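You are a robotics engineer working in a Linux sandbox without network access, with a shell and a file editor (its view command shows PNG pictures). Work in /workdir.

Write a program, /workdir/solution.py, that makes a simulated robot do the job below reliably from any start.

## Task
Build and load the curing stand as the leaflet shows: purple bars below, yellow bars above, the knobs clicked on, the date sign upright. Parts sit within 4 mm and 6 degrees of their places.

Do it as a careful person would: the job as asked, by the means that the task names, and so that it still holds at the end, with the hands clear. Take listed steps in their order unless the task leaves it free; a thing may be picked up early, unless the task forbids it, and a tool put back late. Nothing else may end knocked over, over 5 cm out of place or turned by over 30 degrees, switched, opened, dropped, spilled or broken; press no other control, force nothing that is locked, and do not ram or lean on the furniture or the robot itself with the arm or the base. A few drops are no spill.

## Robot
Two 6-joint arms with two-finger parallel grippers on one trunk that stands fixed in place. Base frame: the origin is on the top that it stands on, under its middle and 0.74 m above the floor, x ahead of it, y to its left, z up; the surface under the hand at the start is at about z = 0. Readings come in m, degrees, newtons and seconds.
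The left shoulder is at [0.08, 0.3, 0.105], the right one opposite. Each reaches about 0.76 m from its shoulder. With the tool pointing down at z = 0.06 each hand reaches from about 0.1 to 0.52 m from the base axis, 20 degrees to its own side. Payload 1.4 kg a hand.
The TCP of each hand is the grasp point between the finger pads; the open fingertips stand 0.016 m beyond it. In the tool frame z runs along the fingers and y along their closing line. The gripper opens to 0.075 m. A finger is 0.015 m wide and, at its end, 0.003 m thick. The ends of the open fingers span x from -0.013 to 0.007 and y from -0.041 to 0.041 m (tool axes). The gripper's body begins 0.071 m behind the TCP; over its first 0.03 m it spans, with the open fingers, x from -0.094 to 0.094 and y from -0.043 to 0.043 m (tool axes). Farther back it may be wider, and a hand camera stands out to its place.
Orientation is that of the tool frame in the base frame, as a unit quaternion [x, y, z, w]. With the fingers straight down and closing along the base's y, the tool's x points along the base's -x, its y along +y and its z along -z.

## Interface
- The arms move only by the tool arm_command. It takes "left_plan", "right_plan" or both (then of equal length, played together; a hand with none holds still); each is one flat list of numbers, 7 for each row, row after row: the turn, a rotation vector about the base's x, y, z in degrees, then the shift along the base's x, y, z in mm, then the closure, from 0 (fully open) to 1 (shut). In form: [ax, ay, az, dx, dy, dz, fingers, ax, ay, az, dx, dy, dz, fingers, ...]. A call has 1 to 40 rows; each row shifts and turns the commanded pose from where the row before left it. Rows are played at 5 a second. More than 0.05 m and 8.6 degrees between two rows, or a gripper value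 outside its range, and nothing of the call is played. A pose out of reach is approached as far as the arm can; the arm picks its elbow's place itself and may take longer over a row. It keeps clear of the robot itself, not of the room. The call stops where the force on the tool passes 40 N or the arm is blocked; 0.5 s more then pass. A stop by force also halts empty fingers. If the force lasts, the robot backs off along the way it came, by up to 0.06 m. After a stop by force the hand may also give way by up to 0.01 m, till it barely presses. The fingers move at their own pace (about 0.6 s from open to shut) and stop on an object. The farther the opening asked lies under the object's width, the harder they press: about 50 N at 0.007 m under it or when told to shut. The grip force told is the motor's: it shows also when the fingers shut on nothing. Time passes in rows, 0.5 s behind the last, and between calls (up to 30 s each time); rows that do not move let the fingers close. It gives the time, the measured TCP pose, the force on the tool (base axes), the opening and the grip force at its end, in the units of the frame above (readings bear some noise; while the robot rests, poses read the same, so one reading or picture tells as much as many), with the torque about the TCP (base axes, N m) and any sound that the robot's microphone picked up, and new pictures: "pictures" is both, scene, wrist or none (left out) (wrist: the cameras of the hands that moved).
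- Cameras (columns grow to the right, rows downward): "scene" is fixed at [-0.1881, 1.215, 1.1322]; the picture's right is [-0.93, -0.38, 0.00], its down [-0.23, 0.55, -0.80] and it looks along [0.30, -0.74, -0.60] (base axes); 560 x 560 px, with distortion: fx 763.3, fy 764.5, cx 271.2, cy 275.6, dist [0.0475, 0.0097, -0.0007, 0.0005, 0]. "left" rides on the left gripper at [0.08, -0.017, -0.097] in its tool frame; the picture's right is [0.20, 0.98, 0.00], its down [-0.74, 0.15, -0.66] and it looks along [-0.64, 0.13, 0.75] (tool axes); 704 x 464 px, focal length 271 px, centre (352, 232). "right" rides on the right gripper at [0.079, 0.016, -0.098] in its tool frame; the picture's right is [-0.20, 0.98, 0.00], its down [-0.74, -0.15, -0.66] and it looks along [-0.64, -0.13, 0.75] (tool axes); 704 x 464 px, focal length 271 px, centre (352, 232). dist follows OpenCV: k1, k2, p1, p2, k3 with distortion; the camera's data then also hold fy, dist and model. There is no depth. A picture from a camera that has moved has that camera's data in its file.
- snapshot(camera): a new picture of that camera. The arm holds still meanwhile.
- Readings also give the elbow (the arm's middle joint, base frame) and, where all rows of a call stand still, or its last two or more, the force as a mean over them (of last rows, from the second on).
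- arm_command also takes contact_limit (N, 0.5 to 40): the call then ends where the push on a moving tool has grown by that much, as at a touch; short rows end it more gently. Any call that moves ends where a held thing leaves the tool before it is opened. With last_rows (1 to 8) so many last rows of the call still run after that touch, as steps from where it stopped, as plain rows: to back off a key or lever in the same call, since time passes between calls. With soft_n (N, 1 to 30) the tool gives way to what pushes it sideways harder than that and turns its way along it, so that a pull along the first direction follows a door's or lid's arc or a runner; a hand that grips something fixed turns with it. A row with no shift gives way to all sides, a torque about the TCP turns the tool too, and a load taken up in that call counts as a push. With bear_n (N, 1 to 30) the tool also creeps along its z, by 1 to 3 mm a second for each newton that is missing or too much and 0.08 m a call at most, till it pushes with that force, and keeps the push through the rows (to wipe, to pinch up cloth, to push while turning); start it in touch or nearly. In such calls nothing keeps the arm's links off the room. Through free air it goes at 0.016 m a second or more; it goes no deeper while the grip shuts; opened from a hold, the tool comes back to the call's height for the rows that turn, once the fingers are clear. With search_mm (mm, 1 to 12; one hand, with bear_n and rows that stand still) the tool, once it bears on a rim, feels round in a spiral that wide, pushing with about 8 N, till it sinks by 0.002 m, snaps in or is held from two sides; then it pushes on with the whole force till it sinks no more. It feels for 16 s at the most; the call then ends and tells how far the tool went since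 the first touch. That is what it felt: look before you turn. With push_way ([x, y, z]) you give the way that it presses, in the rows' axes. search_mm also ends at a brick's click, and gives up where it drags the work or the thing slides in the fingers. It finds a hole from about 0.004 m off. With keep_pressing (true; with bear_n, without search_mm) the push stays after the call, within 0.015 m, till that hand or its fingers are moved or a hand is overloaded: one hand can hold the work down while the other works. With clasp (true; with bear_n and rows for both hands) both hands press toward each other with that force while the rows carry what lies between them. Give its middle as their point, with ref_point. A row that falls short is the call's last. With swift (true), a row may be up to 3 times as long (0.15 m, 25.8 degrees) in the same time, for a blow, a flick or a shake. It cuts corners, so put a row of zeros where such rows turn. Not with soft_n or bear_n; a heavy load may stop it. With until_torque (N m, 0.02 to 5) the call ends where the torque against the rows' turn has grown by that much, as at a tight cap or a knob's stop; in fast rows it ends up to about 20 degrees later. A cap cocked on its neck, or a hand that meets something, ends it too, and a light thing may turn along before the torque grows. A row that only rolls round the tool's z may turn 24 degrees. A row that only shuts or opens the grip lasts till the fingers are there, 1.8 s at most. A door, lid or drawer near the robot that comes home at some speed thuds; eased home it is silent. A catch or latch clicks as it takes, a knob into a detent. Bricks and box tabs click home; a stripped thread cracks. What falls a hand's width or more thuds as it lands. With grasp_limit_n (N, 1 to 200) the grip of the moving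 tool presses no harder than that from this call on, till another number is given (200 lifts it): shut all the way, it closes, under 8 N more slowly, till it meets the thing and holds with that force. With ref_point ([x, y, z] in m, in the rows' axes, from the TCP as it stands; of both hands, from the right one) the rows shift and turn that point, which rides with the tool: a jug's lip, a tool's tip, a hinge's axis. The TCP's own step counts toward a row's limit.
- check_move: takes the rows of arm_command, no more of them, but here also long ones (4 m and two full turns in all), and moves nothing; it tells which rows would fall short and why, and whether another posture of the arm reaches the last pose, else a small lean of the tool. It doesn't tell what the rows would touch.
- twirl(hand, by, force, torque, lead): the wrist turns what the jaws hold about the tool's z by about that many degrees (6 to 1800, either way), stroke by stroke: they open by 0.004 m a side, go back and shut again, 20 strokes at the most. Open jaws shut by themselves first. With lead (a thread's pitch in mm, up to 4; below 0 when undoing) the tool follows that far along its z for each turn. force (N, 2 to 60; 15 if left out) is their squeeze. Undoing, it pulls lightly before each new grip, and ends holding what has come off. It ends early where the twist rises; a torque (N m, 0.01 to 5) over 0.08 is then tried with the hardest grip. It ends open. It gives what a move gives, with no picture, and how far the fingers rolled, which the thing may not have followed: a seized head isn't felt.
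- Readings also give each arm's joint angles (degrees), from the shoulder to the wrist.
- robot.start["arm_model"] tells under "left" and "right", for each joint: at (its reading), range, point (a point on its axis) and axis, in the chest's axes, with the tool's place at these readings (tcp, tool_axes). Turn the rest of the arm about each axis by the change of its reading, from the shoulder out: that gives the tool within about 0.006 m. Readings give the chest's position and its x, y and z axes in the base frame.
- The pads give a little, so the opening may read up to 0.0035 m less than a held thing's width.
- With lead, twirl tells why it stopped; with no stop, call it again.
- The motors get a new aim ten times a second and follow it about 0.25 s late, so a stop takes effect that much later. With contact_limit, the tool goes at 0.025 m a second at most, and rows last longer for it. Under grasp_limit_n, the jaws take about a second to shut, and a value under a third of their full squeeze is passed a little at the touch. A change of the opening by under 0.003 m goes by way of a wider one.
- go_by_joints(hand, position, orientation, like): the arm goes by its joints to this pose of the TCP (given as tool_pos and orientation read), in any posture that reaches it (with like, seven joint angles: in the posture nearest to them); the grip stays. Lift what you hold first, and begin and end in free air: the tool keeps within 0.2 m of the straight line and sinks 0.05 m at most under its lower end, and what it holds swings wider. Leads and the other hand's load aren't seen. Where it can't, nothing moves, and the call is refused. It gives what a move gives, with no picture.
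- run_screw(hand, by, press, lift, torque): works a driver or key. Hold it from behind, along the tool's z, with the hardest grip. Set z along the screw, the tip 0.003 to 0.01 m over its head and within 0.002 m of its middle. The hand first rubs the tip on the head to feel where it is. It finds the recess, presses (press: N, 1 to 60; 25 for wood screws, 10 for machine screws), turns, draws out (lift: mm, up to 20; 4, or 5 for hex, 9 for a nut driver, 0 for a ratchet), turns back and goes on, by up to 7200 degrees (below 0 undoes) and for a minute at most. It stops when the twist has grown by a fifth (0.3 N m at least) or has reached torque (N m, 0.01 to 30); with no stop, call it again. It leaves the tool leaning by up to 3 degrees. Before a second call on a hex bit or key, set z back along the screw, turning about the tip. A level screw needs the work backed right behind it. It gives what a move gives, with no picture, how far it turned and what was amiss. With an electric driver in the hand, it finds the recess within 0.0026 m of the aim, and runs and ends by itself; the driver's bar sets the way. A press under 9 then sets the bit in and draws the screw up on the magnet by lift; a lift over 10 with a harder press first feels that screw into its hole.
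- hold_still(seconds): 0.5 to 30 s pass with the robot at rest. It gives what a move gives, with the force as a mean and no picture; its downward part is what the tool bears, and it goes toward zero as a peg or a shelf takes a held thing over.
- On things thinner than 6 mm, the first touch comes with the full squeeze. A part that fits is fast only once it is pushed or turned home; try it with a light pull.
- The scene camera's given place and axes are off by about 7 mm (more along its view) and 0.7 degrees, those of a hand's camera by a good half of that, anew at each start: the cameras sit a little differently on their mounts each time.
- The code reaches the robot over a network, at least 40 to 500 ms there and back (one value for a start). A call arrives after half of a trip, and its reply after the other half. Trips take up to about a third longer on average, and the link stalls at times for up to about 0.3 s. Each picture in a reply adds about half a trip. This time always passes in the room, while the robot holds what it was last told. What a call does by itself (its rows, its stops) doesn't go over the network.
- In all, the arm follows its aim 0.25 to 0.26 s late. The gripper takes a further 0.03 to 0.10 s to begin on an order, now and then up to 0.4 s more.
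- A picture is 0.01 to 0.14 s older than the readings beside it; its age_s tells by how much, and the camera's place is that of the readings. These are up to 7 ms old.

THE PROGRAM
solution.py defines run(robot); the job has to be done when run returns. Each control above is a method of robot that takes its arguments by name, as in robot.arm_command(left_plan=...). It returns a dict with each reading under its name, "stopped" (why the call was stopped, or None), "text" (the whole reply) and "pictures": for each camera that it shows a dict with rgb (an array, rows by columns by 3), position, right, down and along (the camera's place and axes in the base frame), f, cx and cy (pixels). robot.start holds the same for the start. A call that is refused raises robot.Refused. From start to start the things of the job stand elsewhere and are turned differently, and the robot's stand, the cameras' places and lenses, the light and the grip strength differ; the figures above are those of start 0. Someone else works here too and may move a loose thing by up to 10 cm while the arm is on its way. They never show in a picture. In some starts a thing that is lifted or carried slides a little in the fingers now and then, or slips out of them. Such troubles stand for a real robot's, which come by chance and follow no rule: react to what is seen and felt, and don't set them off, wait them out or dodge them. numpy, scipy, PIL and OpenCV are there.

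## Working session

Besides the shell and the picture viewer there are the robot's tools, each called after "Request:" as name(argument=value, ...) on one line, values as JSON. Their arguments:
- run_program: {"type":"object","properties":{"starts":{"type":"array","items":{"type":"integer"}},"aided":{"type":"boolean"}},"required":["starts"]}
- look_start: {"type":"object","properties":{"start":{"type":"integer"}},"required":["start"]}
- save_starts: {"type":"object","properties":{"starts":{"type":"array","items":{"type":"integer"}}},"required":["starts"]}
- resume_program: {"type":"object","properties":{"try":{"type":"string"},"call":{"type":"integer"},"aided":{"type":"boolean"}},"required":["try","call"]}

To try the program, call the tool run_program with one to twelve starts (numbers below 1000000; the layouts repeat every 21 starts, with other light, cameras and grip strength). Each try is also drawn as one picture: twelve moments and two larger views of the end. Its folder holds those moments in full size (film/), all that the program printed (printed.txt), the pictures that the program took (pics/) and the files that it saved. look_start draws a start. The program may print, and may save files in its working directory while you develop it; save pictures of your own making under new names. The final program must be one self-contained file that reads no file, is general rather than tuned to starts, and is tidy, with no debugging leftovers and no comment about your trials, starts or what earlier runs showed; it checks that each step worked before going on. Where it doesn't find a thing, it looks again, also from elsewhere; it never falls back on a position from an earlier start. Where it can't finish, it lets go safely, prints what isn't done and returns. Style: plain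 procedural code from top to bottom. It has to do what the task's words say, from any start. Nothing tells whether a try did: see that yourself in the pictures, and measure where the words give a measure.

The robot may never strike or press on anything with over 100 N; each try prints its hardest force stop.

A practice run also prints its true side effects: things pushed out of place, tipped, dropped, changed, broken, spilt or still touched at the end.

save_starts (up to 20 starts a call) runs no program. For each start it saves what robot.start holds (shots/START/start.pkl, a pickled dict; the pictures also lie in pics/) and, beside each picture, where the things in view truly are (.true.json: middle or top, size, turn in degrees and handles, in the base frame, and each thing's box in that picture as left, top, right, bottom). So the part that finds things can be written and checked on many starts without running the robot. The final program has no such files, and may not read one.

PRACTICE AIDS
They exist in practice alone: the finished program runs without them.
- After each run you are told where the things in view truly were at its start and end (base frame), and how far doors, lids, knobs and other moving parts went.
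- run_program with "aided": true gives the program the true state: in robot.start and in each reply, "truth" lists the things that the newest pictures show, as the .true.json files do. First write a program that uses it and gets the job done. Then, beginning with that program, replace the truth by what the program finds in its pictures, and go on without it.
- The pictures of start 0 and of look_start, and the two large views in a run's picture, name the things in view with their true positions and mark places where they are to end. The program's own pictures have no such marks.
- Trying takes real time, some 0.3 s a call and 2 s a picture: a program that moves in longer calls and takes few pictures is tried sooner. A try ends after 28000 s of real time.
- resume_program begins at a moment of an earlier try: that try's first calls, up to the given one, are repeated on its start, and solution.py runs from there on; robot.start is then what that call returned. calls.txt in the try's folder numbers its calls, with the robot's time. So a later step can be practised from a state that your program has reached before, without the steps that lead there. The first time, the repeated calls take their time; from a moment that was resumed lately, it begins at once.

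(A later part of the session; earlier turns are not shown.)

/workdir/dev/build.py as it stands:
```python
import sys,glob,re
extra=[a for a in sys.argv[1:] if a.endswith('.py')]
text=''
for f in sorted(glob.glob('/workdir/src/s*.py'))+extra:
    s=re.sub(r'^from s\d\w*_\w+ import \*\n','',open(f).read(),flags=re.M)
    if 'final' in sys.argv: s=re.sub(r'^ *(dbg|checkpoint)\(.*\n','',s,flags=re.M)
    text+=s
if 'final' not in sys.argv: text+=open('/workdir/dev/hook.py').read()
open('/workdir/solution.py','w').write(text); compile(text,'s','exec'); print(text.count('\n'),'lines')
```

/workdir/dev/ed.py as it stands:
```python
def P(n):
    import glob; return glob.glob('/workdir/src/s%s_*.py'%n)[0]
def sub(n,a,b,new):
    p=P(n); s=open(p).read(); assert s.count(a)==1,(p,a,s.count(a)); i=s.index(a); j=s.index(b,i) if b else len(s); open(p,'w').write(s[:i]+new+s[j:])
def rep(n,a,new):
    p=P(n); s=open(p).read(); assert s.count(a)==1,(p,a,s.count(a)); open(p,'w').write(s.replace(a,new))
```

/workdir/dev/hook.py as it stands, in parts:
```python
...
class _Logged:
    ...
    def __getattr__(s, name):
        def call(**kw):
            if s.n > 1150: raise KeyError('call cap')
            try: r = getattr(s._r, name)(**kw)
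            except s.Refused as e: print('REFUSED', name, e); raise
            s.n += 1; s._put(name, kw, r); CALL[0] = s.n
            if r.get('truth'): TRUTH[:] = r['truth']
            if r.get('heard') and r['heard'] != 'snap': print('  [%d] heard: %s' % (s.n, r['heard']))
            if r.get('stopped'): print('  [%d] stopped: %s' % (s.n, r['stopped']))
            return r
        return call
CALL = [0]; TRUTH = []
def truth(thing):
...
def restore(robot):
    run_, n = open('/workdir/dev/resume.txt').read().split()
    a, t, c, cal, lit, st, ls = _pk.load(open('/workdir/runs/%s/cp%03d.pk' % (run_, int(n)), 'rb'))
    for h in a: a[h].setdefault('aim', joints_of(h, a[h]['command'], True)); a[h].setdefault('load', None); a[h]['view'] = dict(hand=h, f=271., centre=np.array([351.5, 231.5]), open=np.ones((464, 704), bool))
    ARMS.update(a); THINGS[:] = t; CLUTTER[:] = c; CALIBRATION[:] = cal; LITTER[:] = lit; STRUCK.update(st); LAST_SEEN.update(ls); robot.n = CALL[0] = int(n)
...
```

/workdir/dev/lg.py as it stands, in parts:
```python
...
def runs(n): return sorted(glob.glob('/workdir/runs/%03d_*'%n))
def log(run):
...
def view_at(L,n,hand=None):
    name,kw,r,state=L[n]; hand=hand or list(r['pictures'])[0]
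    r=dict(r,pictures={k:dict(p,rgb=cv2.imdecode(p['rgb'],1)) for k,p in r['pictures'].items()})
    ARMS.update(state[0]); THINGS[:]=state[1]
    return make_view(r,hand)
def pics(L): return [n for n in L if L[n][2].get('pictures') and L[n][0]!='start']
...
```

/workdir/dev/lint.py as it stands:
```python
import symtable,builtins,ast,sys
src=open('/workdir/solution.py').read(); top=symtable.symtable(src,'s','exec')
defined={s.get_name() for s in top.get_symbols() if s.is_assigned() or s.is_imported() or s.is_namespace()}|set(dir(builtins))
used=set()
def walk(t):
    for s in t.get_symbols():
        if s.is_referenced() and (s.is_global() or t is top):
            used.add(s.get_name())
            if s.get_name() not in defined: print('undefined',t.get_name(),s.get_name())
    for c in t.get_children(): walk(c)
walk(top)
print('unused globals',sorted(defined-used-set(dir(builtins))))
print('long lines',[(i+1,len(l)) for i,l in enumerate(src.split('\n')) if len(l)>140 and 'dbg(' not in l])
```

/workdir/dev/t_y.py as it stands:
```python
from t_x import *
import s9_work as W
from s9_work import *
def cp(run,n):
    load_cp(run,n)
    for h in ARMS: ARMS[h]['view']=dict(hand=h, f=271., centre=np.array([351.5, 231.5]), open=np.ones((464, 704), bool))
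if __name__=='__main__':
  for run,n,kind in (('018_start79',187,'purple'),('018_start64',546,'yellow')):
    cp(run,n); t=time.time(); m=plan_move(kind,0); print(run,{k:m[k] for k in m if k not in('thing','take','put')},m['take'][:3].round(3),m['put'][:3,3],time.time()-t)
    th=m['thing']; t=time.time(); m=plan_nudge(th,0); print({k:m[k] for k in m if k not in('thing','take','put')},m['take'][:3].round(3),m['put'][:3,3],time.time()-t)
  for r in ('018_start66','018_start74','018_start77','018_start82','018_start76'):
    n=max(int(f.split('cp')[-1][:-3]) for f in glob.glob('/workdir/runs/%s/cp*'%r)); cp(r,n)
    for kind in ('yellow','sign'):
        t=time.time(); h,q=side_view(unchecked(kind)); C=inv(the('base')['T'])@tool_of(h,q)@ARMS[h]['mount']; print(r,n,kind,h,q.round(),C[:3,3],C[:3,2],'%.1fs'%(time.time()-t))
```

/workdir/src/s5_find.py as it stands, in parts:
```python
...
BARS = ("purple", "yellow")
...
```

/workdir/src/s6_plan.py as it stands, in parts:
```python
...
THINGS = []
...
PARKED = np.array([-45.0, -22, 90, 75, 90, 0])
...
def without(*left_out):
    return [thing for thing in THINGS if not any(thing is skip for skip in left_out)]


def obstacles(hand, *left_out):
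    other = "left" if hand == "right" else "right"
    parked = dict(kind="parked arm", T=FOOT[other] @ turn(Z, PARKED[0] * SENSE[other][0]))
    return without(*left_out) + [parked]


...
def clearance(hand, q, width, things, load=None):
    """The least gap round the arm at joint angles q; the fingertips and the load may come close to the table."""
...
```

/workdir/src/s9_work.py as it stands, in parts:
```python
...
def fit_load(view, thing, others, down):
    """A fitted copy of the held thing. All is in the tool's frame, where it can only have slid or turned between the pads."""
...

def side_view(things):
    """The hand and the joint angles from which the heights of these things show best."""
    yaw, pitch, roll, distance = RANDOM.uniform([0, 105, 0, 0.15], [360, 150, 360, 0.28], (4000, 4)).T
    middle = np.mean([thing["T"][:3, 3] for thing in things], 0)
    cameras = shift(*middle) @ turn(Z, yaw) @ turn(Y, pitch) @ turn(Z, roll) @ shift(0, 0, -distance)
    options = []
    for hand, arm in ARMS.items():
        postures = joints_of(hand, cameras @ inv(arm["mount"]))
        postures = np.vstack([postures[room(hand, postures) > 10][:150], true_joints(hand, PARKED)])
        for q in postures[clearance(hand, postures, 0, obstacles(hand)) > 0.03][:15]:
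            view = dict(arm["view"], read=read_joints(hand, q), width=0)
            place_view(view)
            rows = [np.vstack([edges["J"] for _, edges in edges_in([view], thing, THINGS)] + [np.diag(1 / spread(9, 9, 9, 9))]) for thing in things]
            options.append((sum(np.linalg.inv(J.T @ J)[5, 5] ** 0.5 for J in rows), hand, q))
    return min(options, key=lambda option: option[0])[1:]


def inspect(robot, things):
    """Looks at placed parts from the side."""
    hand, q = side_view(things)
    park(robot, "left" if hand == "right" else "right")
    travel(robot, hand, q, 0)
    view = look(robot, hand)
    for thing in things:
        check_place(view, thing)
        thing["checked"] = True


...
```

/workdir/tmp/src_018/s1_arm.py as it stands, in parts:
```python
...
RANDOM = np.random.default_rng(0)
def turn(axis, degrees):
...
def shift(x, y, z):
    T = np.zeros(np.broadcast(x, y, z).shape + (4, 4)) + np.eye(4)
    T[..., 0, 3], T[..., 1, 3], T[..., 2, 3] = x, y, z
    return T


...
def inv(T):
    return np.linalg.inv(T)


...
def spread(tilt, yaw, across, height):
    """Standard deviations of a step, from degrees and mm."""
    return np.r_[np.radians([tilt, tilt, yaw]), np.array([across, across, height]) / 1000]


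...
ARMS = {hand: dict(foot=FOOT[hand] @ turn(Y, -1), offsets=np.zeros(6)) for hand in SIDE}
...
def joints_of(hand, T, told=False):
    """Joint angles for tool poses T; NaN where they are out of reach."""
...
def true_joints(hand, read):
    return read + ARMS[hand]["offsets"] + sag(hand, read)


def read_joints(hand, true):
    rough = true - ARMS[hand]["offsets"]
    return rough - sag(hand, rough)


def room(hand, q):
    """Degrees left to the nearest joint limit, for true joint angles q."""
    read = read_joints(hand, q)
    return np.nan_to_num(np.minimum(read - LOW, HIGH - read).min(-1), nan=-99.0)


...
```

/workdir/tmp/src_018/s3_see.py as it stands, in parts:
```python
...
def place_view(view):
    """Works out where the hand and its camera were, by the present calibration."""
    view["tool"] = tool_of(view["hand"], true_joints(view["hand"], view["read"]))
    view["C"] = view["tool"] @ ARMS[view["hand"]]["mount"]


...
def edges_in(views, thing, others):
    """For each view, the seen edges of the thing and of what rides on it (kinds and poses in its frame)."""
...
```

```bash
cd /workdir/dev; cat > e20.py <<'E'
from ed import *
sub(9,'def side_view(','def inspect(','''def side_view(things):
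    """The hand and the joint angles from which the heights of these things show best."""
    yaw, pitch, roll, distance, aside = RANDOM.uniform([0, 105, 0, 0.15, -25], [360, 160, 360, 0.32, 25], (10000, 5)).T
    middle = np.mean([thing["T"][:3, 3] for thing in things], 0)
    cameras = shift(*middle) @ turn(Z, yaw) @ turn(Y, pitch) @ shift(0, 0, -distance) @ turn(Y, aside) @ turn(Z, roll)
    options = []
    for hand, arm in ARMS.items():
        postures = joints_of(hand, cameras @ inv(arm["mount"]))
        postures = np.vstack([postures[room(hand, postures) > 10][:600], true_joints(hand, PARKED)])
        for q in postures[clearance(hand, postures, 0, obstacles(hand)) > 0.03][:80]:
            view, doubt = dict(arm["view"], read=read_joints(hand, q), width=0), 0
            place_view(view)
            for thing in things:
                J = np.vstack([np.diag(1 / spread(9, 9, 9, 9))] + [edges["J"] for _, edges in edges_in([view], thing, THINGS)])
                doubt += np.linalg.inv(J.T @ J)[5, 5] ** 0.5
            options.append((doubt, hand, q))
    return min(options, key=lambda option: option[0])[1:]


''')
E
python e20.py; export OMP_NUM_THREADS=1 OPENBLAS_NUM_THREADS=1; python t_y.py | tail -10; cat > t_z.py <<'E'
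from lg import *
import s9_work as W
from s9_work import *
for run in (runs(16)+runs(18))[int(sys.argv[1])::2]:
    L=log(run)
    for n in pics(L):
        h=list(L[n][2]['pictures'])[0]; ld=L[n][3][0][h].get('load')
        if not ld or ld['kind'] not in BARS or 'place' in ld: continue
        view=view_at(L,n); thing=[t for t in THINGS if 'taken' in t and np.array_equal(t['taken'],ld['taken'])][0]
        if not -0.0045<view['width']-thing['width']<0.002: continue
        back = inv(view["tool"]); others = [dict(other, T=back @ other["T"]) for other in without(thing)]
        down=-back[:3, Z] * [1, 0, 1]
        x=fit_load(dict(view, tool=np.eye(4), C=back @ view["C"]),thing,others,down)
        tr=L[n][2].get('truth') or []
        if not tr: continue
        c=(view['tool']@x['T'])[:3,3]; t=min(tr,key=lambda t:np.linalg.norm(t['centre']-c)); e=(back[:3,:3]@(c-t['centre']))*1e3
        if np.abs(e).max()>4.5: print(run[-11:],n,thing['kind'],'%.2f'%x['match'],'err',e,'est',(x['T']-thing['taken'])[:3,3]*1e3,flush=True)
E
(python t_z.py 0 > ../tmp/a0.txt &  python t_z.py 1 > ../tmp/a1.txt; wait); cat ../tmp/a0.txt ../tmp/a1.txt | grep -v "start74 [56]"
```

```text
018_start66 721 yellow right [ 81. -32. 123.  35. 110. -29.] [ 0.19 -0.01  0.22] [-1.    0.06  0.05] 1.7s
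018_start66 721 sign left [158.  -4. 142.  67. 146. -89.] [-0.04 -0.26  0.23] [ 0.08  0.38 -0.92] 0.6s
018_start74 802 yellow right [ 74.  30.  67.  22.  91. -43.] [0.21 0.07 0.21] [-0.94 -0.3   0.14] 0.7s
018_start74 802 sign left [-109.    4.  132.   71.   51.   55.] [-0.1  -0.16  0.2 ] [ 0.15  0.12 -0.98] 0.5s
018_start77 663 yellow left [ 71.   2.  92.  53. 139.  62.] [ 0.04 -0.19  0.22] [-0.22  0.97  0.09] 1.7s
018_start77 663 sign left [ 54. -25. 155.   1.  82.  42.] [-0.09 -0.27  0.09] [ 0.42  0.88 -0.24] 0.6s
018_start82 643 yellow right [ 70.  20.  99. -18.  99.  61.] [ 0.07 -0.16  0.21] [-0.37  0.93  0.08] 1.5s
018_start82 643 sign right [ 79.   8. 123.  -9. 103. -25.] [ 0.25 -0.13  0.08] [-0.96  0.23  0.13] 0.5s
018_start76 569 yellow left [ 45. -16. 124.   8.  77.  56.] [0.05 0.14 0.24] [-0.32 -0.94 -0.14] 1.8s
018_start76 569 sign right [ 12.  51.  57.  70.  45. 105.] [-0.04 -0.24  0.21] [ 0.06  0.26 -0.96] 0.6s
016_start48 101 purple 0.84 err [-0.37 -5.07 -0.5 ] est [-1.48  0.19 -0.53]
016_start48 247 purple 0.79 err [-1.04 -5.17 -0.25] est [-0.59  0.13 -0.62]
016_start48 585 yellow 0.73 err [-0.72 -4.94 -0.7 ] est [ 0.79  0.03 -1.47]
016_start48 591 yellow 0.78 err [-0.7  -4.8  -0.99] est [ 0.73 -0.   -1.25]
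016_start48 613 yellow 0.75 err [-0.98 -4.75 -0.66] est [ 0.57  0.16 -1.24]
016_start48 619 yellow 0.76 err [-1.51 -4.76 -0.77] est [ 0.49  0.08 -1.07]
016_start48 641 yellow 0.80 err [-0.68 -5.72 -0.85] est [ 0.03  0.13 -0.15]
016_start48 647 yellow 0.77 err [-0.6  -4.99 -0.41] est [-0.08  0.03  0.09]
016_start48 722 yellow 0.97 err [-2.45 -5.29  0.32] est [-1.17  0.16 -0.11]
016_start50 57 purple 0.84 err [ 7.51 -0.17 -0.51] est [-0.45 -0.13 -0.53]
016_start50 62 purple 0.85 err [ 6.11 -1.19 -1.02] est [-0.53 -0.19 -1.  ]
016_start50 79 purple 0.85 err [ 6.69 -1.04 -0.01] est [-1.21 -0.04 -0.68]
016_start50 84 purple 0.85 err [ 6.82 -1.03 -0.33] est [-1.17 -0.11 -0.77]
016_start50 102 purple 0.80 err [ 7.55 -1.5  -0.48] est [-0.79 -0.23 -0.67]
016_start50 107 purple 0.85 err [ 5.56 -0.72 -1.16] est [-0.85 -0.21 -1.2 ]
016_start50 130 purple 0.92 err [ 7.21 -0.71 -0.03] est [-0.73  0.03 -0.92]
016_start50 134 purple 0.93 err [ 6.26 -0.74 -1.48] est [-0.74  0.05 -1.07]
016_start50 409 yellow 0.74 err [ 5.92  0.15 -4.65] est [-1.06 -0.13  0.16]
016_start50 415 yellow 0.75 err [ 6.14 -0.12 -4.58] est [-1.09 -0.12  0.22]
016_start50 435 yellow 0.89 err [ 5.96  0.67 -3.01] est [-0.64 -0.02 -0.57]
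016_start50 441 yellow 0.91 err [ 6.37 -0.37 -2.51] est [-0.6  -0.04 -0.71]
016_start50 468 yellow 0.91 err [ 3.12 -1.09 -4.53] est [ 0.41 -0.13 -0.8 ]
016_start50 495 yellow 0.93 err [ 3.3   0.64 -7.43] est [-0.27 -0.09 -0.01]
016_start50 501 yellow 0.95 err [ 2.02  0.17 -5.91] est [-0.7   0.06  1.16]
016_start50 560 yellow 0.77 err [ 6.04 -0.73 -4.95] est [-0.58 -0.   -0.1 ]
016_start50 566 yellow 0.77 err [ 5.48  0.19 -4.59] est [-0.59  0.03  0.04]
016_start53 86 purple 0.82 err [-4.88 -0.38 -1.06] est [-0.65 -0.05 -0.06]
016_start53 104 purple 0.76 err [-4.53 -0.05 -0.  ] est [-0.06 -0.03 -0.87]
016_start53 454 yellow 0.75 err [-4.77 -0.16  1.17] est [-0.82  0.04  0.59]
016_start53 474 yellow 0.76 err [-4.76  0.2   1.12] est [-0.81  0.03 -0.38]
016_start53 480 yellow 0.78 err [-4.59  0.76  1.69] est [-0.83  0.01 -0.27]
016_start53 503 yellow 0.74 err [-4.63 -0.23  0.71] est [-1.19 -0.07  0.38]
016_start55 57 purple 0.81 err [-6.07 -1.04  1.06] est [ 0.37 -0.34  1.99]
016_start55 63 purple 0.78 err [-6.56 -0.72  1.22] est [ 0.52 -0.26  2.39]
016_start55 81 purple 0.76 err [-6.69  0.12  2.07] est [-0.56 -0.36 -0.74]
016_start55 87 purple 0.79 err [-6.19 -0.22  1.95] est [-0.54 -0.31 -0.82]
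016_start55 107 purple 0.75 err [-5.99 -0.41  2.63] est [ 0.75 -0.26  4.81]
016_start55 113 purple 0.77 err [-6.45 -0.71  2.42] est [ 1.49 -0.03  5.67]
016_start55 135 purple 0.89 err [ 5.94 -1.48  1.23] est [-0.07 -0.27 -1.07]
018_start66 528 yellow 0.86 err [-5.38 -3.11  4.13] est [-0.88 -0.05  0.96]
018_start66 585 yellow 0.97 err [ 1.84 -7.46  1.85] est [ 1.62 -0.12  3.61]
018_start66 591 yellow 0.97 err [ 1.57 -5.65  0.9 ] est [ 1.62 -0.15  3.46]
018_start73 58 purple 0.83 err [15.   -0.18 -0.78] est [ 0.12 -0.05 -0.22]
018_start73 64 purple 0.86 err [14.69 -0.61 -0.91] est [ 0.2  -0.11 -0.35]
018_start73 86 purple 0.82 err [14.38 -0.58 -2.54] est [ 0.4  -0.34  3.02]
018_start73 91 purple 0.90 err [13.28 -0.59 -0.03] est [-0.24  0.18  1.39]
018_start73 111 purple 0.85 err [13.87  0.01 -0.49] est [-0.45  0.03 -0.11]
018_start73 116 purple 0.87 err [13.51 -0.1  -0.86] est [-0.31 -0.08 -0.56]
018_start73 137 purple 0.84 err [13.41 -0.76  0.17] est [-0.59 -0.03 -0.76]
018_start73 143 purple 0.88 err [13.44 -0.61 -0.37] est [-0.61 -0.05 -0.5 ]
018_start73 415 yellow 0.77 err [11.72  0.78 -7.83] est [-0.66  0.01  0.11]
018_start73 420 yellow 0.75 err [12.31  0.23 -8.71] est [-0.43 -0.09 -0.62]
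018_start73 439 yellow 0.73 err [10.98  0.88 -7.37] est [-0.1  -0.05 -0.63]
018_start73 444 yellow 0.79 err [11.18  0.42 -8.04] est [-0.14 -0.04 -0.6 ]
018_start73 466 yellow 0.83 err [13.46 -0.09 -3.69] est [ 0.35  0.03 -0.27]
018_start73 472 yellow 0.82 err [13.56  0.29 -3.61] est [ 0.38  0.07 -0.36]
018_start73 494 yellow 0.66 err [10.89  0.13 -7.55] est [ 0.64  0.16 -1.35]
018_start73 499 yellow 0.70 err [10.39  0.57 -6.7 ] est [ 0.24  0.26 -0.53]
018_start76 59 purple 0.80 err [-4.98 -0.74  0.85] est [-0.46 -0.27 -0.48]
018_start76 65 purple 0.81 err [-5.35 -0.76  0.79] est [-0.51 -0.23 -0.13]
018_start76 83 purple 0.80 err [-6.13  0.99  1.55] est [-0.96 -0.12 -0.52]
018_start76 89 purple 0.79 err [-5.7  -0.62  1.74] est [-1.1  -0.19 -0.41]
018_start76 111 purple 0.79 err [-5.31 -0.29  1.88] est [-1.57 -0.31  0.65]
018_start76 117 purple 0.77 err [-4.88 -0.61  2.12] est [-1.43 -0.34  0.51]
018_start76 143 purple 0.96 err [ 5.34 -1.18  1.53] est [-0.82 -0.22 -1.58]
018_start76 149 purple 0.97 err [ 5.14 -0.06  1.17] est [-0.93 -0.18 -1.38]
018_start76 432 yellow 0.95 err [-5.23 -1.25  1.85] est [-0.47  0.2  -0.42]
018_start76 437 yellow 0.95 err [-4.74 -0.64  1.12] est [-0.48  0.2  -0.48]
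018_start76 459 yellow 0.95 err [-5.03 -1.81  2.09] est [ 0.07  0.24 -0.9 ]
018_start76 465 yellow 0.94 err [-4.89 -0.34  1.26] est [ 0.04  0.26 -0.93]
018_start76 496 yellow 0.93 err [-4.64 -0.99  1.82] est [-0.93  0.12 -0.76]
018_start76 521 yellow 0.94 err [-4.58 -0.73  2.15] est [-0.89  0.2  -1.07]
018_start76 526 yellow 0.98 err [-4.7 -1.   1.7] est [-0.82  0.27 -1.23]
018_start78 61 purple 0.79 err [-6.32 -2.2   1.59] est [-0.42  0.1  -1.75]
018_start78 67 purple 0.79 err [-7.53 -1.81  1.11] est [-0.62  0.05 -1.47]
018_start78 70 purple 0.76 err [-6.44 -0.99  1.83] est [-0.35  0.04 -1.4 ]
018_start78 73 purple 0.78 err [-6.46 -1.41  0.58] est [-0.37  0.08 -1.58]
018_start78 77 purple 0.82 err [-6.75 -0.97  1.33] est [-0.48  0.1  -1.51]
018_start78 95 purple 0.80 err [-5.91 -1.88 -0.68] est [-0.31 -0.01 -0.96]
018_start78 101 purple 0.81 err [-6.4  -0.76 -0.35] est [-0.56 -0.05 -0.45]
018_start78 121 purple 0.80 err [-6.67 -1.49  1.14] est [-0.38 -0.13 -0.73]
018_start78 126 purple 0.82 err [-7.27 -1.42  1.14] est [-0.46 -0.15 -0.73]
018_start78 196 purple 0.77 err [-5.73 -1.29  4.05] est [-1.26 -0.09  0.72]
018_start78 202 purple 0.76 err [-5.57 -1.11  3.73] est [-1.12 -0.    0.46]
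018_start78 447 yellow 0.75 err [-5.53 -1.54  2.34] est [-0.38 -0.21  0.41]
018_start78 452 yellow 0.78 err [-5.85 -1.32  2.64] est [-0.38 -0.25  0.5 ]
018_start78 472 yellow 0.77 err [-6.33 -2.17  2.13] est [ 0.04 -0.26 -1.15]
018_start78 478 yellow 0.78 err [-5.4  -1.79  2.34] est [ 0.15 -0.17 -1.44]
018_start78 498 yellow 0.78 err [-5.74 -2.42  2.47] est [-0.66 -0.06 -2.01]
018_start78 502 yellow 0.75 err [-5.67 -0.9   2.55] est [-0.52 -0.07 -2.4 ]
018_start78 526 yellow 0.78 err [-6.89 -3.15  2.43] est [-0.27 -0.09 -2.14]
018_start78 532 yellow 0.78 err [-6.66 -2.27  2.57] est [-0.07 -0.08 -2.41]
018_start82 57 purple 0.83 err [ 5.27 -4.52 -0.71] est [-0.25  0.11  0.06]
018_start82 62 purple 0.82 err [ 5.7  -4.36  0.23] est [0.04 0.08 0.11]
018_start82 79 purple 0.82 err [ 6.41 -4.29 -0.41] est [-0.79  0.05 -0.29]
018_start82 83 purple 0.75 err [ 6.94 -5.02  0.17] est [-0.78  0.02 -0.08]
018_start82 103 purple 0.79 err [ 5.16 -4.56 -1.91] est [ 0.8   0.09 -0.76]
018_start82 108 purple 0.80 err [ 4.9  -4.51 -2.32] est [ 0.73  0.09 -0.72]
018_start82 130 purple 0.91 err [ 8.18 -5.   -0.18] est [-0.1  -0.09 -1.21]
018_start82 136 purple 0.93 err [ 8.18 -4.72  1.09] est [-0.31  0.   -0.8 ]
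018_start82 375 yellow 0.85 err [ 4.92 -4.52 -3.74] est [-0.56  0.02  0.53]
018_start82 381 yellow 0.89 err [ 5.37 -4.75 -4.01] est [-0.54  0.15  0.69]
018_start82 402 yellow 0.80 err [ 5.56 -3.24 -3.96] est [-0.81  0.16  0.24]
018_start82 408 yellow 0.83 err [ 5.04 -4.13 -4.18] est [-0.78  0.09  0.01]
018_start82 431 yellow 0.87 err [ 5.46 -3.69 -4.12] est [-1.12  0.14  0.  ]
018_start82 435 yellow 0.88 err [ 3.96 -5.03 -4.05] est [-1.19  0.16  0.24]
018_start82 459 yellow 0.92 err [ 6.49 -4.25 -1.92] est [ 5.43  1.03 -2.39]
018_start82 464 yellow 0.94 err [ 6.14 -4.12 -3.04] est [ 5.48  0.93 -2.56]
016_start47 60 purple 0.79 err [ 7.2  -3.92 -3.11] est [-0.06  0.5  -1.11]
016_start47 65 purple 0.78 err [ 7.01 -3.7  -3.28] est [-0.23  0.56 -0.97]
016_start47 67 purple 0.79 err [ 7.64 -3.46 -2.  ] est [-0.16  0.49 -0.78]
016_start47 70 purple 0.79 err [ 7.43 -3.4  -2.72] est [-0.23  0.5  -0.99]
016_start47 73 purple 0.80 err [ 8.26 -2.39 -4.12] est [0.9  0.46 2.61]
016_start47 80 purple 0.79 err [ 7.61 -2.77 -4.08] est [1.69 0.1  3.49]
016_start47 83 purple 0.80 err [ 8.22 -2.9  -4.39] est [0.66 0.06 4.19]
016_start47 88 purple 0.82 err [ 8.73 -2.23 -3.32] est [-0.03 -0.    0.7 ]
016_start47 108 purple 0.78 err [ 6.46 -3.11 -2.04] est [-0.2  -0.01 -1.44]
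016_start47 113 purple 0.78 err [ 5.77 -2.52 -1.86] est [-0.41  0.12 -0.73]
016_start47 132 purple 0.73 err [ 6.49 -2.38 -4.08] est [0.59 0.23 5.86]
016_start47 138 purple 0.75 err [ 5.65 -2.27 -3.11] est [-0.07 -0.03  0.57]
016_start47 162 purple 0.96 err [-5.55  2.4  -2.63] est [ 1.44  0.26 -0.43]
016_start47 168 purple 0.95 err [-4.67  2.48 -4.04] est [ 1.51  0.23 -0.68]
016_start47 442 yellow 0.73 err [ 6.62 -3.44 -5.56] est [-0.78  0.5  -1.19]
016_start47 448 yellow 0.75 err [ 7.39 -3.03 -5.36] est [-0.76  0.49 -1.13]
016_start47 471 yellow 0.73 err [ 6.82 -3.51 -5.09] est [3.17 0.38 0.66]
016_start47 477 yellow 0.79 err [ 6.37 -3.02 -5.68] est [4.38 0.5  3.62]
016_start47 498 yellow 0.87 err [ 7.54 -3.25 -2.56] est [ 0.24  0.28 -1.09]
016_start47 504 yellow 0.89 err [ 7.25 -3.51 -3.38] est [ 0.2   0.32 -1.25]
016_start47 524 yellow 0.97 err [ 5.02 -7.33 -0.37] est [-0.97  0.27 -0.22]
016_start47 529 yellow 0.85 err [ 5.31 -7.92 -0.23] est [-0.46  0.51 -0.52]
016_start47 547 yellow 0.73 err [ 6.46 -3.33 -5.26] est [-0.08  0.47 -0.86]
016_start47 552 yellow 0.74 err [ 6.31 -3.45 -5.61] est [-0.07  0.45 -0.85]
016_start49 98 purple 0.85 err [ 1.71 -6.83  0.04] est [-0.98  0.34 -0.19]
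016_start49 103 purple 0.87 err [ 3.03 -5.44 -0.79] est [-0.98  0.28  0.02]
016_start49 123 purple 0.76 err [ 1.43 -5.66 -0.73] est [-0.36 -0.45 -0.88]
016_start49 129 purple 0.79 err [-0.21 -5.   -0.05] est [-0.77 -0.31 -0.45]
016_start49 148 purple 0.83 err [ 0.02 -5.22 -0.71] est [-1.07 -0.41 -0.47]
016_start49 153 purple 0.79 err [-0.33 -5.39 -1.05] est [-1.12 -0.39 -0.48]
016_start49 229 purple 0.67 err [-1.2  -4.56  0.13] est [-1.2  -0.16  0.15]
016_start51 60 purple 0.72 err [ 7.27 -2.54 -3.34] est [-1.57 -0.04  0.31]
016_start51 66 purple 0.88 err [ 6.89 -0.86 -3.76] est [-1.4  -0.03  0.1 ]
016_start51 85 purple 0.86 err [ 8.6  -1.32 -2.42] est [-0.22  0.03 -0.59]
016_start51 91 purple 0.86 err [ 8.11 -0.61 -3.22] est [-0.3   0.11 -0.57]
016_start51 110 purple 0.80 err [ 7.37 -1.69 -0.13] est [-0.74  0.26 -0.79]
016_start51 115 purple 0.83 err [ 7.67 -1.56 -1.03] est [-0.73  0.21 -1.21]
016_start51 133 purple 0.93 err [ 8.48 -1.18  0.04] est [-0.08  0.32 -0.06]
016_start51 138 purple 0.93 err [ 8.91 -1.09 -0.31] est [-0.06  0.21 -0.23]
016_start51 659 yellow 0.72 err [ 8.24 -1.58 -4.58] est [-2.    0.24 -0.05]
016_start51 664 yellow 0.69 err [ 7.82 -0.52 -5.27] est [-1.93  0.14 -0.28]
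016_start51 683 yellow 0.69 err [ 7.39 -1.51 -5.01] est [0.09 0.31 0.98]
016_start51 688 yellow 0.71 err [ 6.94 -2.41 -6.12] est [0.18 0.19 0.24]
016_start51 710 yellow 0.79 err [ 8.29 -1.42 -3.94] est [0.73 0.17 2.08]
016_start51 716 yellow 0.78 err [ 7.71 -1.33 -3.42] est [0.56 0.19 2.31]
016_start51 736 yellow 0.92 err [ 4.7  -3.39 -6.54] est [-1.69 -0.36 -1.2 ]
016_start51 742 yellow 0.90 err [ 4.81 -3.06 -5.82] est [-1.25 -0.34 -0.53]
018_start70 57 purple 0.90 err [ 2.54 -6.78 -0.2 ] est [-0.73  0.2  -0.53]
018_start70 62 purple 0.88 err [ 2.1  -5.68 -0.37] est [-0.76  0.18 -0.53]
018_start70 81 purple 0.81 err [ 0.31 -6.22 -1.47] est [ 0.62 -0.51  3.49]
018_start70 108 purple 0.87 err [ 0.32 -5.65  0.52] est [-0.28 -0.15 -0.53]
018_start70 114 purple 0.82 err [-0.08 -5.14  0.21] est [-0.15 -0.16 -1.01]
018_start70 146 purple 0.72 err [ 0.21 -5.13 -1.35] est [ 0.24 -0.12  0.47]
018_start70 421 yellow 0.75 err [ 1.23 -5.57 -1.12] est [-0.7   0.12 -0.17]
018_start70 427 yellow 0.78 err [ 0.97 -7.07 -1.18] est [-0.69  0.11 -0.26]
018_start70 433 yellow 0.66 err [-0.06 -6.36 -3.92] est [1.26 0.38 3.16]
018_start70 436 yellow 0.78 err [ 1.04 -5.85 -2.42] est [-0.06 -0.03  0.24]
018_start70 440 yellow 0.78 err [ 0.81 -6.38 -2.22] est [-0.07 -0.01  0.3 ]
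018_start70 460 yellow 0.77 err [ 0.38 -5.28 -1.33] est [-0.28  0.07 -0.78]
018_start70 466 yellow 0.79 err [-0.53 -5.89 -0.84] est [-0.28  0.06 -0.75]
018_start70 487 yellow 0.79 err [ 1.25 -5.39 -2.  ] est [-0.1   0.09 -0.77]
018_start70 493 yellow 0.78 err [-0.47 -6.69 -1.26] est [-0.07  0.05 -0.78]
018_start70 513 yellow 0.79 err [-1.77 -6.74 -0.52] est [-0.16  0.19 -0.39]
018_start70 518 yellow 0.80 err [-1.18 -6.96 -0.42] est [1.84 0.12 3.83]
018_start74 124 purple 0.76 err [-4.96  1.49  0.39] est [-1.34  0.54 -0.29]
018_start74 128 purple 0.81 err [-5.37  1.98 -0.44] est [-1.09  0.09 -1.85]
018_start74 130 purple 0.79 err [-6.18  2.11 -0.53] est [-1.27  0.19 -1.46]
018_start74 133 purple 0.76 err [-4.72  1.45 -1.44] est [-0.96  0.02 -2.14]
018_start74 139 purple 0.80 err [-5.51  1.58 -1.05] est [-1.12  0.11 -1.64]
018_start74 159 purple 0.77 err [-5.18  0.56 -0.73] est [-0.17 -0.03 -1.34]
018_start74 165 purple 0.85 err [-4.92  1.58 -0.89] est [-0.11 -0.05 -1.5 ]
018_start74 185 purple 0.83 err [-5.2   1.36 -1.29] est [ 2.87 -0.03  1.13]
018_start74 190 purple 0.86 err [-6.11  0.98 -1.02] est [ 2.79 -0.09  0.93]
018_start74 211 purple 0.77 err [-4.    1.35 -4.86] est [ 2.95 -0.65  1.76]
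018_start74 215 purple 0.80 err [-4.71  0.76 -3.54] est [ 2.7  -0.47  2.8 ]
018_start74 220 purple 0.78 err [-5.69  0.36 -5.71] est [ 2.85 -0.79  1.02]
018_start74 485 yellow 0.76 err [-5.69 -0.1   1.04] est [-0.34  0.03 -0.68]
018_start74 491 yellow 0.76 err [-5.95  1.21  1.3 ] est [-0.35  0.05 -0.62]
018_start77 58 purple 0.94 err [-6.9  -2.77  2.06] est [ 0.55 -0.11 -0.93]
018_start77 63 purple 0.93 err [-6.37 -3.7   0.86] est [ 0.52 -0.16 -1.24]
018_start77 85 purple 0.95 err [-5.41 -3.05  1.23] est [-0.55 -0.09  0.04]
018_start77 91 purple 0.89 err [-6.27 -3.13  0.82] est [-0.71 -0.16  0.11]
018_start77 214 purple 0.79 err [ 9.78 -1.85  8.28] est [-0.52  0.2  -0.81]
018_start77 220 purple 0.83 err [10.29 -2.78  8.17] est [-0.5   0.03 -0.94]
018_start77 241 purple 0.97 err [-7.14 -2.76  3.34] est [ 0.39 -0.08 -1.33]
018_start77 247 purple 0.77 err [-6.17 -3.06  3.01] est [ 0.47 -0.23 -1.36]
018_start77 517 yellow 0.71 err [-6.88 -2.25  3.99] est [-2.29 -0.1   1.15]
018_start77 523 yellow 0.76 err [-6.1 -2.5  2.6] est [-2.12 -0.12  0.88]
018_start77 545 yellow 0.72 err [-5.29 -3.29  1.05] est [-0.05 -0.18 -0.5 ]
018_start77 551 yellow 0.73 err [-5.13 -3.23  1.77] est [ 0.   -0.27 -0.34]
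018_start77 572 yellow 0.72 err [-5.44 -3.73  0.82] est [ 1.73 -0.07  2.57]
018_start77 578 yellow 0.74 err [-6.21 -3.28  0.5 ] est [-0.02  0.04  0.14]
018_start77 604 yellow 0.67 err [-6.79 -1.33  3.17] est [ 0.88 -0.03  0.22]
018_start77 609 yellow 0.69 err [-5.63 -3.55  2.05] est [ 1.06 -0.33 -0.35]
018_start79 57 purple 0.91 err [18.02  4.18  0.17] est [-0.43 -0.1  -0.59]
018_start79 63 purple 0.90 err [17.87  4.42  1.03] est [-0.59  0.08  0.7 ]
018_start79 83 purple 0.93 err [16.59  3.89  1.53] est [-0.18  0.05  0.11]
018_start79 89 purple 0.93 err [15.18  5.27  0.82] est [-0.15 -0.01 -0.34]
018_start79 171 purple 0.91 err [16.8   6.22 -0.53] est [-0.29  0.1   0.19]
018_start79 177 purple 0.71 err [17.69  4.74 -0.17] est [-0.16  0.08  0.26]
```

```bash
cd /workdir/dev; python - <<'E'
from ed import *
rep(9,'''        postures = joints_of(hand, cameras @ inv(arm["mount"]))
''','''        postures = joints_of(hand, cameras[cameras[:, Z, Z] < -0.25] @ inv(arm["mount"]))
''')
E
cd ../runs; for d in 008* 009* 010* 011* 012* 013* 014* 017*; do echo $d $(tail -1 $d/printed.txt | tr -s ' ' | cut -c1-40) first $(head -1 $d/printed.txt | cut -c1-8) calls $(tail -1 $d/calls.txt | cut -c1-30) $(stat -c '%w' $d | cut -c12-19) $(stat -c '%w' $d/log.pk | cut -c12-19) $(stat -c '%y' $d/printed.txt | cut -c12-19); done
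```

```text
008_start37 real 259 s, cpu 46 s first [46] lea calls 67 278.9 s arm_command 06:25:13 06:25:14 06:29:32
009_start37 real 343 s, cpu 4 s first [46] pur calls 132 442.5 s arm_command 06:32:47 06:35:16 06:41:00
010_start37 real 604 s, cpu 5 s first [132] po calls 258 856.8 s arm_command 06:42:58 06:49:00 06:59:05
011_start37 real 404 s, cpu 4 s first [258] de calls 335 1128.2 s arm_command 07:03:22 07:13:19 07:20:03
012_start37 real 1819 s, cpu 53 s first [314] kn calls 733 2642.3 s arm_command 08:07:19 08:13:46 08:44:05
013_start44 real 706 s, cpu 49 s first [46] sur calls 179 558.3 s arm_command 09:34:41 09:34:42 09:46:28
013_start53 real 959 s, cpu 49 s first [46] sur calls 220 761.6 s arm_command 09:34:41 09:34:42 09:50:42
013_start55 real 954 s, cpu 61 s first [46] sur calls 248 809.6 s arm_command 09:34:41 09:34:42 09:50:36
014_start44 real 220 s, cpu 3 s first calls 524 81.2 s check_move 09:58:11 09:58:12 10:01:52
017_start44 real 671 s, cpu 18 s first 1000 calls 1008 163.5 s check_move 15:07:49 15:07:51 15:19:01
```

```bash
cd /workdir/dev; python - <<'E'
s=open('hook.py').read()
s=s.replace("""    run_, n = open('/workdir/dev/resume.txt').read().split()
""","""    def when(run_, n): return float([l for l in open('/workdir/runs/%s/calls.txt' % run_) if l.split()[0] == n][0].split()[1])
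    run_, n, cap = min((l.split() for l in open('/workdir/dev/resume.txt')), key=lambda l: abs(when(*l[:2]) - robot.start['t'])); CAP[0] = int(n) + int(cap)
""").replace("if s.n > 1150:","if s.n > CAP[0]:").replace("CALL = [0];","CAP = [1150]; CALL = [0];")
open('hook.py','w').write(s)
E
printf "018_start79 187 100\n018_start77 663 130\n018_start74 802 130\n" > resume.txt; head -3 ../runs/018_start79/calls.txt; grep "^ *187 " ../runs/018_start79/calls.txt; python build.py; python lint.py
```

```text
1 3.1 s arm_command
2 7.1 s arm_command
3 10.1 s arm_command
187 678.5 s arm_command
1913 lines
unused globals ['_os']
long lines [(675, 144), (931, 157), (1290, 141), (1327, 141), (1666, 145), (1879, 155), (1899, 233), (1902, 156), (1904, 208), (1905, 157)]
```

Request:
resume_program(try="018_start79", call=187, aided=true)

```text
start 79: the program ran to its end; ended at 1044 s after 101 calls; force stops 0; side effects: none; picture: runs/019_start79/film.png
truly, at the start (base frame, m): curing stand base middle [0.307, 0.086, 0.013], turned -91.0 degrees; slatted deck middle [0.456, 0.069, 0.009], turned -87.0 degrees; corner post middle [0.393, -0.132, 0.069], turned -97.0 degrees; corner post middle [0.387, -0.182, 0.069], turned -97.0 degrees; corner post middle [0.382, -0.231, 0.069], turned -97.0 degrees; corner post middle [0.376, -0.281, 0.069], turned -97.0 degrees; new lavender soap bar middle [0.139, 0.157, 0.03], turned -62.0 degrees; new lavender soap bar middle [0.267, 0.282, 0.03], turned -5.0 degrees; new lavender soap bar middle [0.459, 0.475, 0.03], turned -105.0 degrees; new lavender soap bar middle [0.147, 0.449, 0.03], turned 28.0 degrees; new calendula soap bar middle [0.272, -0.153, 0.03], turned -11.0 degrees; new calendula soap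 bar middle [0.12, -0.026, 0.03], turned -31.0 degrees; new calendula soap bar middle [0.552, -0.239, 0.03], turned 4.0 degrees; new calendula soap bar middle [0.166, -0.251, 0.03], turned 118.0 degrees; date sign middle [0.341, 0.378, 0.031], turned -54.0 degrees; post knob middle [0.463, 0.258, 0.011], turned 118.0 degrees
truly, at the end (base frame, m): curing stand base middle [0.307, 0.086, 0.013], turned -91.0 degrees; slatted deck middle [0.456, 0.069, 0.009], turned -87.0 degrees; corner post middle [0.393, -0.132, 0.069], turned -97.0 degrees; corner post middle [0.387, -0.182, 0.069], turned -97.0 degrees; corner post middle [0.382, -0.231, 0.069], turned -97.0 degrees; corner post middle [0.376, -0.281, 0.069], turned -97.0 degrees; new lavender soap bar middle [0.32, 0.111, 0.05], turned -1.0 degrees; new lavender soap bar middle [0.321, 0.158, 0.05], turned -2.0 degrees; new lavender soap bar middle [0.272, 0.316, 0.045], turned -52.0 degrees; new lavender soap bar middle [0.321, 0.062, 0.05], turned -1.0 degrees; new calendula soap bar middle [0.272, -0.153, 0.03], turned -11.0 degrees; new calendula soap bar middle [0.12, -0.026, 0.03], turned -31.0 degrees; new calendula soap bar middle [0.552, -0.239, 0.03], turned 4.0 degrees; new calendula soap bar middle [0.166, -0.251, 0.03], turned 118.0 degrees; date sign middle [0.341, 0.378, 0.031], turned -54.0 degrees; post knob middle [0.463, 0.258, 0.011], turned 118.0 degrees
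ll cap')
                     ^^^^^^^^^^^^^^^^^^^^^^^^^^
KeyError: 'call cap'

                                                                                                                                                                                                                                                                                                                                                                                                                                                                                                                                                                                                                                                                                                                                                                                                                                                                                                                                                                                                                                                                                                                                                                                                                                                                                                                                                                                                                                                                                                                                                                                                                                                                                                                                                                                                                                                                                                                                                                                                                                                                                                                                                                                                                                                                                                                                                                                                                 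                                                                               real 438 s, cpu 48 s
```

Request:
resume_program(try="018_start74", call=802, aided=true)

```text
start 74: the program ran to its end; ended at 3211 s after 131 calls; force stops 0; side effects: none; picture: runs/020_start74/film.png
truly, at the start (base frame, m): curing stand base middle [0.211, 0.331, 0.013], turned -96.0 degrees; slatted deck middle [0.398, 0.306, 0.009], turned -91.0 degrees; corner post middle [0.362, 0.096, 0.069], turned -104.0 degrees; corner post middle [0.337, -0.001, 0.069], turned -104.0 degrees; corner post middle [0.324, -0.049, 0.069], turned -104.0 degrees; new lavender soap bar middle [0.138, 0.568, 0.03], turned -167.0 degrees; new lavender soap bar middle [0.242, 0.591, 0.03], turned -57.0 degrees; new lavender soap bar middle [-0.013, 0.522, 0.03], turned -80.0 degrees; new lavender soap bar middle [0.339, 0.562, 0.03], turned -99.0 degrees; new calendula soap bar middle [0.188, -0.076, 0.03], turned -21.0 degrees; new calendula soap bar middle [0.108, 0.085, 0.03], turned -27.0 degrees; new calendula soap bar middle [0.131, 0.003, 0.03], turned 14.0 degrees; new calendula soap bar middle [0.574, 0.139, 0.03], turned -121.0 degrees; date sign middle [0.28, 0.708, 0.031], turned -82.0 degrees; post knob middle [0.415, 0.526, 0.011], turned 123.0 degrees; post knob middle [0.386, 0.641, 0.011], turned -171.0 degrees
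truly, at the end (base frame, m): curing stand base middle [0.23, 0.37, 0.013], turned -104.0 degrees; slatted deck middle [0.246, 0.367, 0.117], turned 76.0 degrees; corner post middle [0.315, 0.475, 0.069], turned -47.0 degrees; corner post middle [0.254, 0.239, 0.069], turned -103.0 degrees; corner post middle [0.235, 0.495, 0.069], turned -46.0 degrees; corner post middle [0.175, 0.258, 0.069], turned -43.0 degrees; new lavender soap bar middle [0.236, 0.343, 0.05], turned 166.0 degrees; new lavender soap bar middle [0.248, 0.389, 0.05], turned 166.0 degrees; new lavender soap bar middle [0.26, 0.436, 0.05], turned 166.0 degrees; new lavender soap bar middle [0.225, 0.297, 0.05], turned 166.0 degrees; new calendula soap bar middle [0.24, 0.345, 0.15], turned -14.0 degrees; new calendula soap bar middle [0.252, 0.391, 0.15], turned -14.0 degrees; new calendula soap bar middle [0.227, 0.298, 0.15], turned 166.0 degrees; new calendula soap bar middle [0.263, 0.437, 0.15], turned 166.0 degrees; date sign middle [0.171, 0.377, 0.037], turned -104.0 degrees; post knob middle [0.254, 0.239, 0.132], turned 77.0 degrees
ll cap')
                     ^^^^^^^^^^^^^^^^^^^^^^^^^^
KeyError: 'call cap'

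                                                                                                                                                                                                                                                                                                                                                                                                                                                                                                                                                                                                                                                                                                                                                                                                                                                                                                                                                                                                                                                                                                                                                                                                                                                                                                                                                                                                                                                                                                                                                                                                                                                                                                                                                                                                                                                                                                                                                                                                                                                                                                                                                                                                                                                                                                                                                                                                                                                                                                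real 658 s, cpu 37 s
```

```bash
cd /workdir/runs; stat -c '%w %y' 019_start79 020_start74; cut -c1-200 019_start79/printed.txt | grep -v "^ *$" | grep -v "^  File\|^    " | head -50; echo; cut -c1-200 020_start74/printed.txt | grep -v "^ *$" | grep -v "^  File\|^    "| head -50
```

```text
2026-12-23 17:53:14.261791407 +0000 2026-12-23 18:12:36.293833878 +0000
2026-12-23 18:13:38.125836138 +0000 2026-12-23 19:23:08.765988571 +0000
[187] purple left grip 4 place None 23.0 [0.48 0.46 0.01] NUDGE
[191]   nudge 0.93 134 [ 0.49  1.96 -0.  ] [-1.37 67.99  0.  ] TRUE bar [501. 450.  13.] yaw -90.0 tilt 90
[196]   settle 3 [-1.79  0.09 -1.  ] [0.21 0.51 0.16] droop [-0.01 -0.3   0.35 -0.19  0.09  0.07] q [-14.  34.  79.  48.  84. -14.]
[197]   ease 0.0 0.0 [ 0.5  -1.78  1.96] [ 0.06 -0.52 -0.36] F [-1.3 -0.8 -0.3] 
[198]   ease 0.0 0.0 [-0.23 -2.97  2.37] [-0.21 -0.14  0.01] F [-0.2 -1.   0.1] 
[248]   follow base 0.87 0.87 [-0.01 -0.01  0.  ]
[248]   seek purple 0.86 s0.62 n604 [484. 517.  12.] z0.00 | T0.82 s0.71 n613 [484. 516.  13.] z-0.03 | T0.82 s0.71 n612 [484. 516.  14.] z-0.03 | T0.82 s0.69 n612 [484. 516.  13.] z-0.03
[248]   found purple [484.23 516.81  12.2 ] [1.   0.01 0.  ] TRUE bar [507. 509.  13.] yaw -92.0 tilt 90
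[248]   follow rack 0.91 0.91 [-0.26  0.13 -0.  ]
[248]   follow holder 0.74 0.74 [0.68 0.25 0.  ]
[248] purple left grip 33 place None 11.6 [0.48 0.52 0.01] 
[252]   target open 73 0.80 132 [ 0.48 -0.22  0.73] [-0.07  0.   -0.94] doubt [0.04 0.11 0.1 ] TRUE bar [507. 509.  13.] yaw -92.0 tilt 90
[256]   settle 2 [0.04 0.22 0.55] [ 0.26 -0.22  0.19] droop [ 0.    0.08 -0.05  0.2  -0.04 -0.16] q [-21.  42.  70.  52. 116.  64.]
[257]   shut 0.0595 [-1.43 -0.15 -1.58]
[258]   ease 0.0 0.0 [-4.67 -4.29 -9.6 ] [-0.97  1.61 -0.11] F [-1.1 -0.2 -1.8] 
[262]   load 0.91 104 [-1.6  -0.15  0.32] [ 0.46  0.16 -0.13] doubt [0.07 0.07 0.11] TRUE bar [267. 318.  81.] yaw -63.0 tilt 90
[262]   miss [  2.98  -1.19 -38.07] [-1.26 -0.6   0.42]
[267]   settle 3 [ 0.76  1.03 -0.8 ] [ 0.06  0.21 -0.04] droop [ 0.37  0.09  0.19 -1.11 -0.04  0.9 ] q [-60.  10. 146.  54.  35.  50.]
[268]   load 0.93 104 [-2.07 -0.19  0.66] [ 0.27 -0.43  0.  ] doubt [0.08 0.07 0.11] TRUE bar [269. 315.  49.] yaw -57.0 tilt 90
[268]   miss [ 0.66  1.05 -5.25] [-0.42 -0.14  0.19]
[272]   settle 3 [-1.1   0.45 -0.93] [ 0.01 -0.09  0.01] droop [-0.06  0.57  0.27 -1.2   0.84  0.14] q [-59.  10. 146.  54.  34.  51.]
[273]   ease 0.0 0.0 [2.11 1.54 8.07] [-0.76 -0.7   0.8 ] F [-7.3  0.7 14.3] 
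[276] purple left grip 5 place 3 12.4 [0.25 0.32 0.04] 
[285]   target open 59 0.97 134 [ 1.91 -1.24 -0.32] [-0.17 -0.06  0.69] doubt [0.1  0.05 0.23] TRUE bar [272. 316.  45.] yaw -52.0 tilt 90
Traceback (most recent call last):
KeyError: 'call cap'

[808]   stand base 0.95 436 [ 2.23  1.19 -0.7 ] [0.03 0.02 0.23] doubt [0.16 0.19 0.15]
[808]   check 0.80 8 [-2.11 -1.31 -0.26] [ 0.68 -0.75 -0.74] doubt [0.99 1.29 0.93] TRUE bar [236. 343.  50.] yaw 166.0 tilt 0
[808]   stand base 0.96 435 [ 0.04  0.08 -0.05] [0.03 0.   0.05] doubt [0.16 0.19 0.15]
[808]   check 0.89 56 [-3.06  0.03  4.73] [-3.04 -1.65 -1.13] doubt [0.52 1.18 0.31] TRUE bar [248. 389.  50.] yaw 166.0 tilt 0
Trouble: the purple part is not in its place
[857]   follow base 0.74 0.74 [-0.55 -0.15 -0.  ]
[857]   follow rack 0.79 0.79 [ 0.14  1.04 -0.  ]
[857]   follow holder 0.65 0.65 [-1.06 -1.6   0.  ]
Trouble: no hand can move a purple part
[901]   follow base 0.81 0.81 [-0.14 -0.25 -0.01]
[901]   follow rack 0.90 0.90 [0.38 0.61 0.  ]
[901]   follow holder 0.76 0.76 [-1.1   0.47  0.  ]
Trouble: no hand can move a purple part
Traceback (most recent call last):
KeyError: 'call cap'
```

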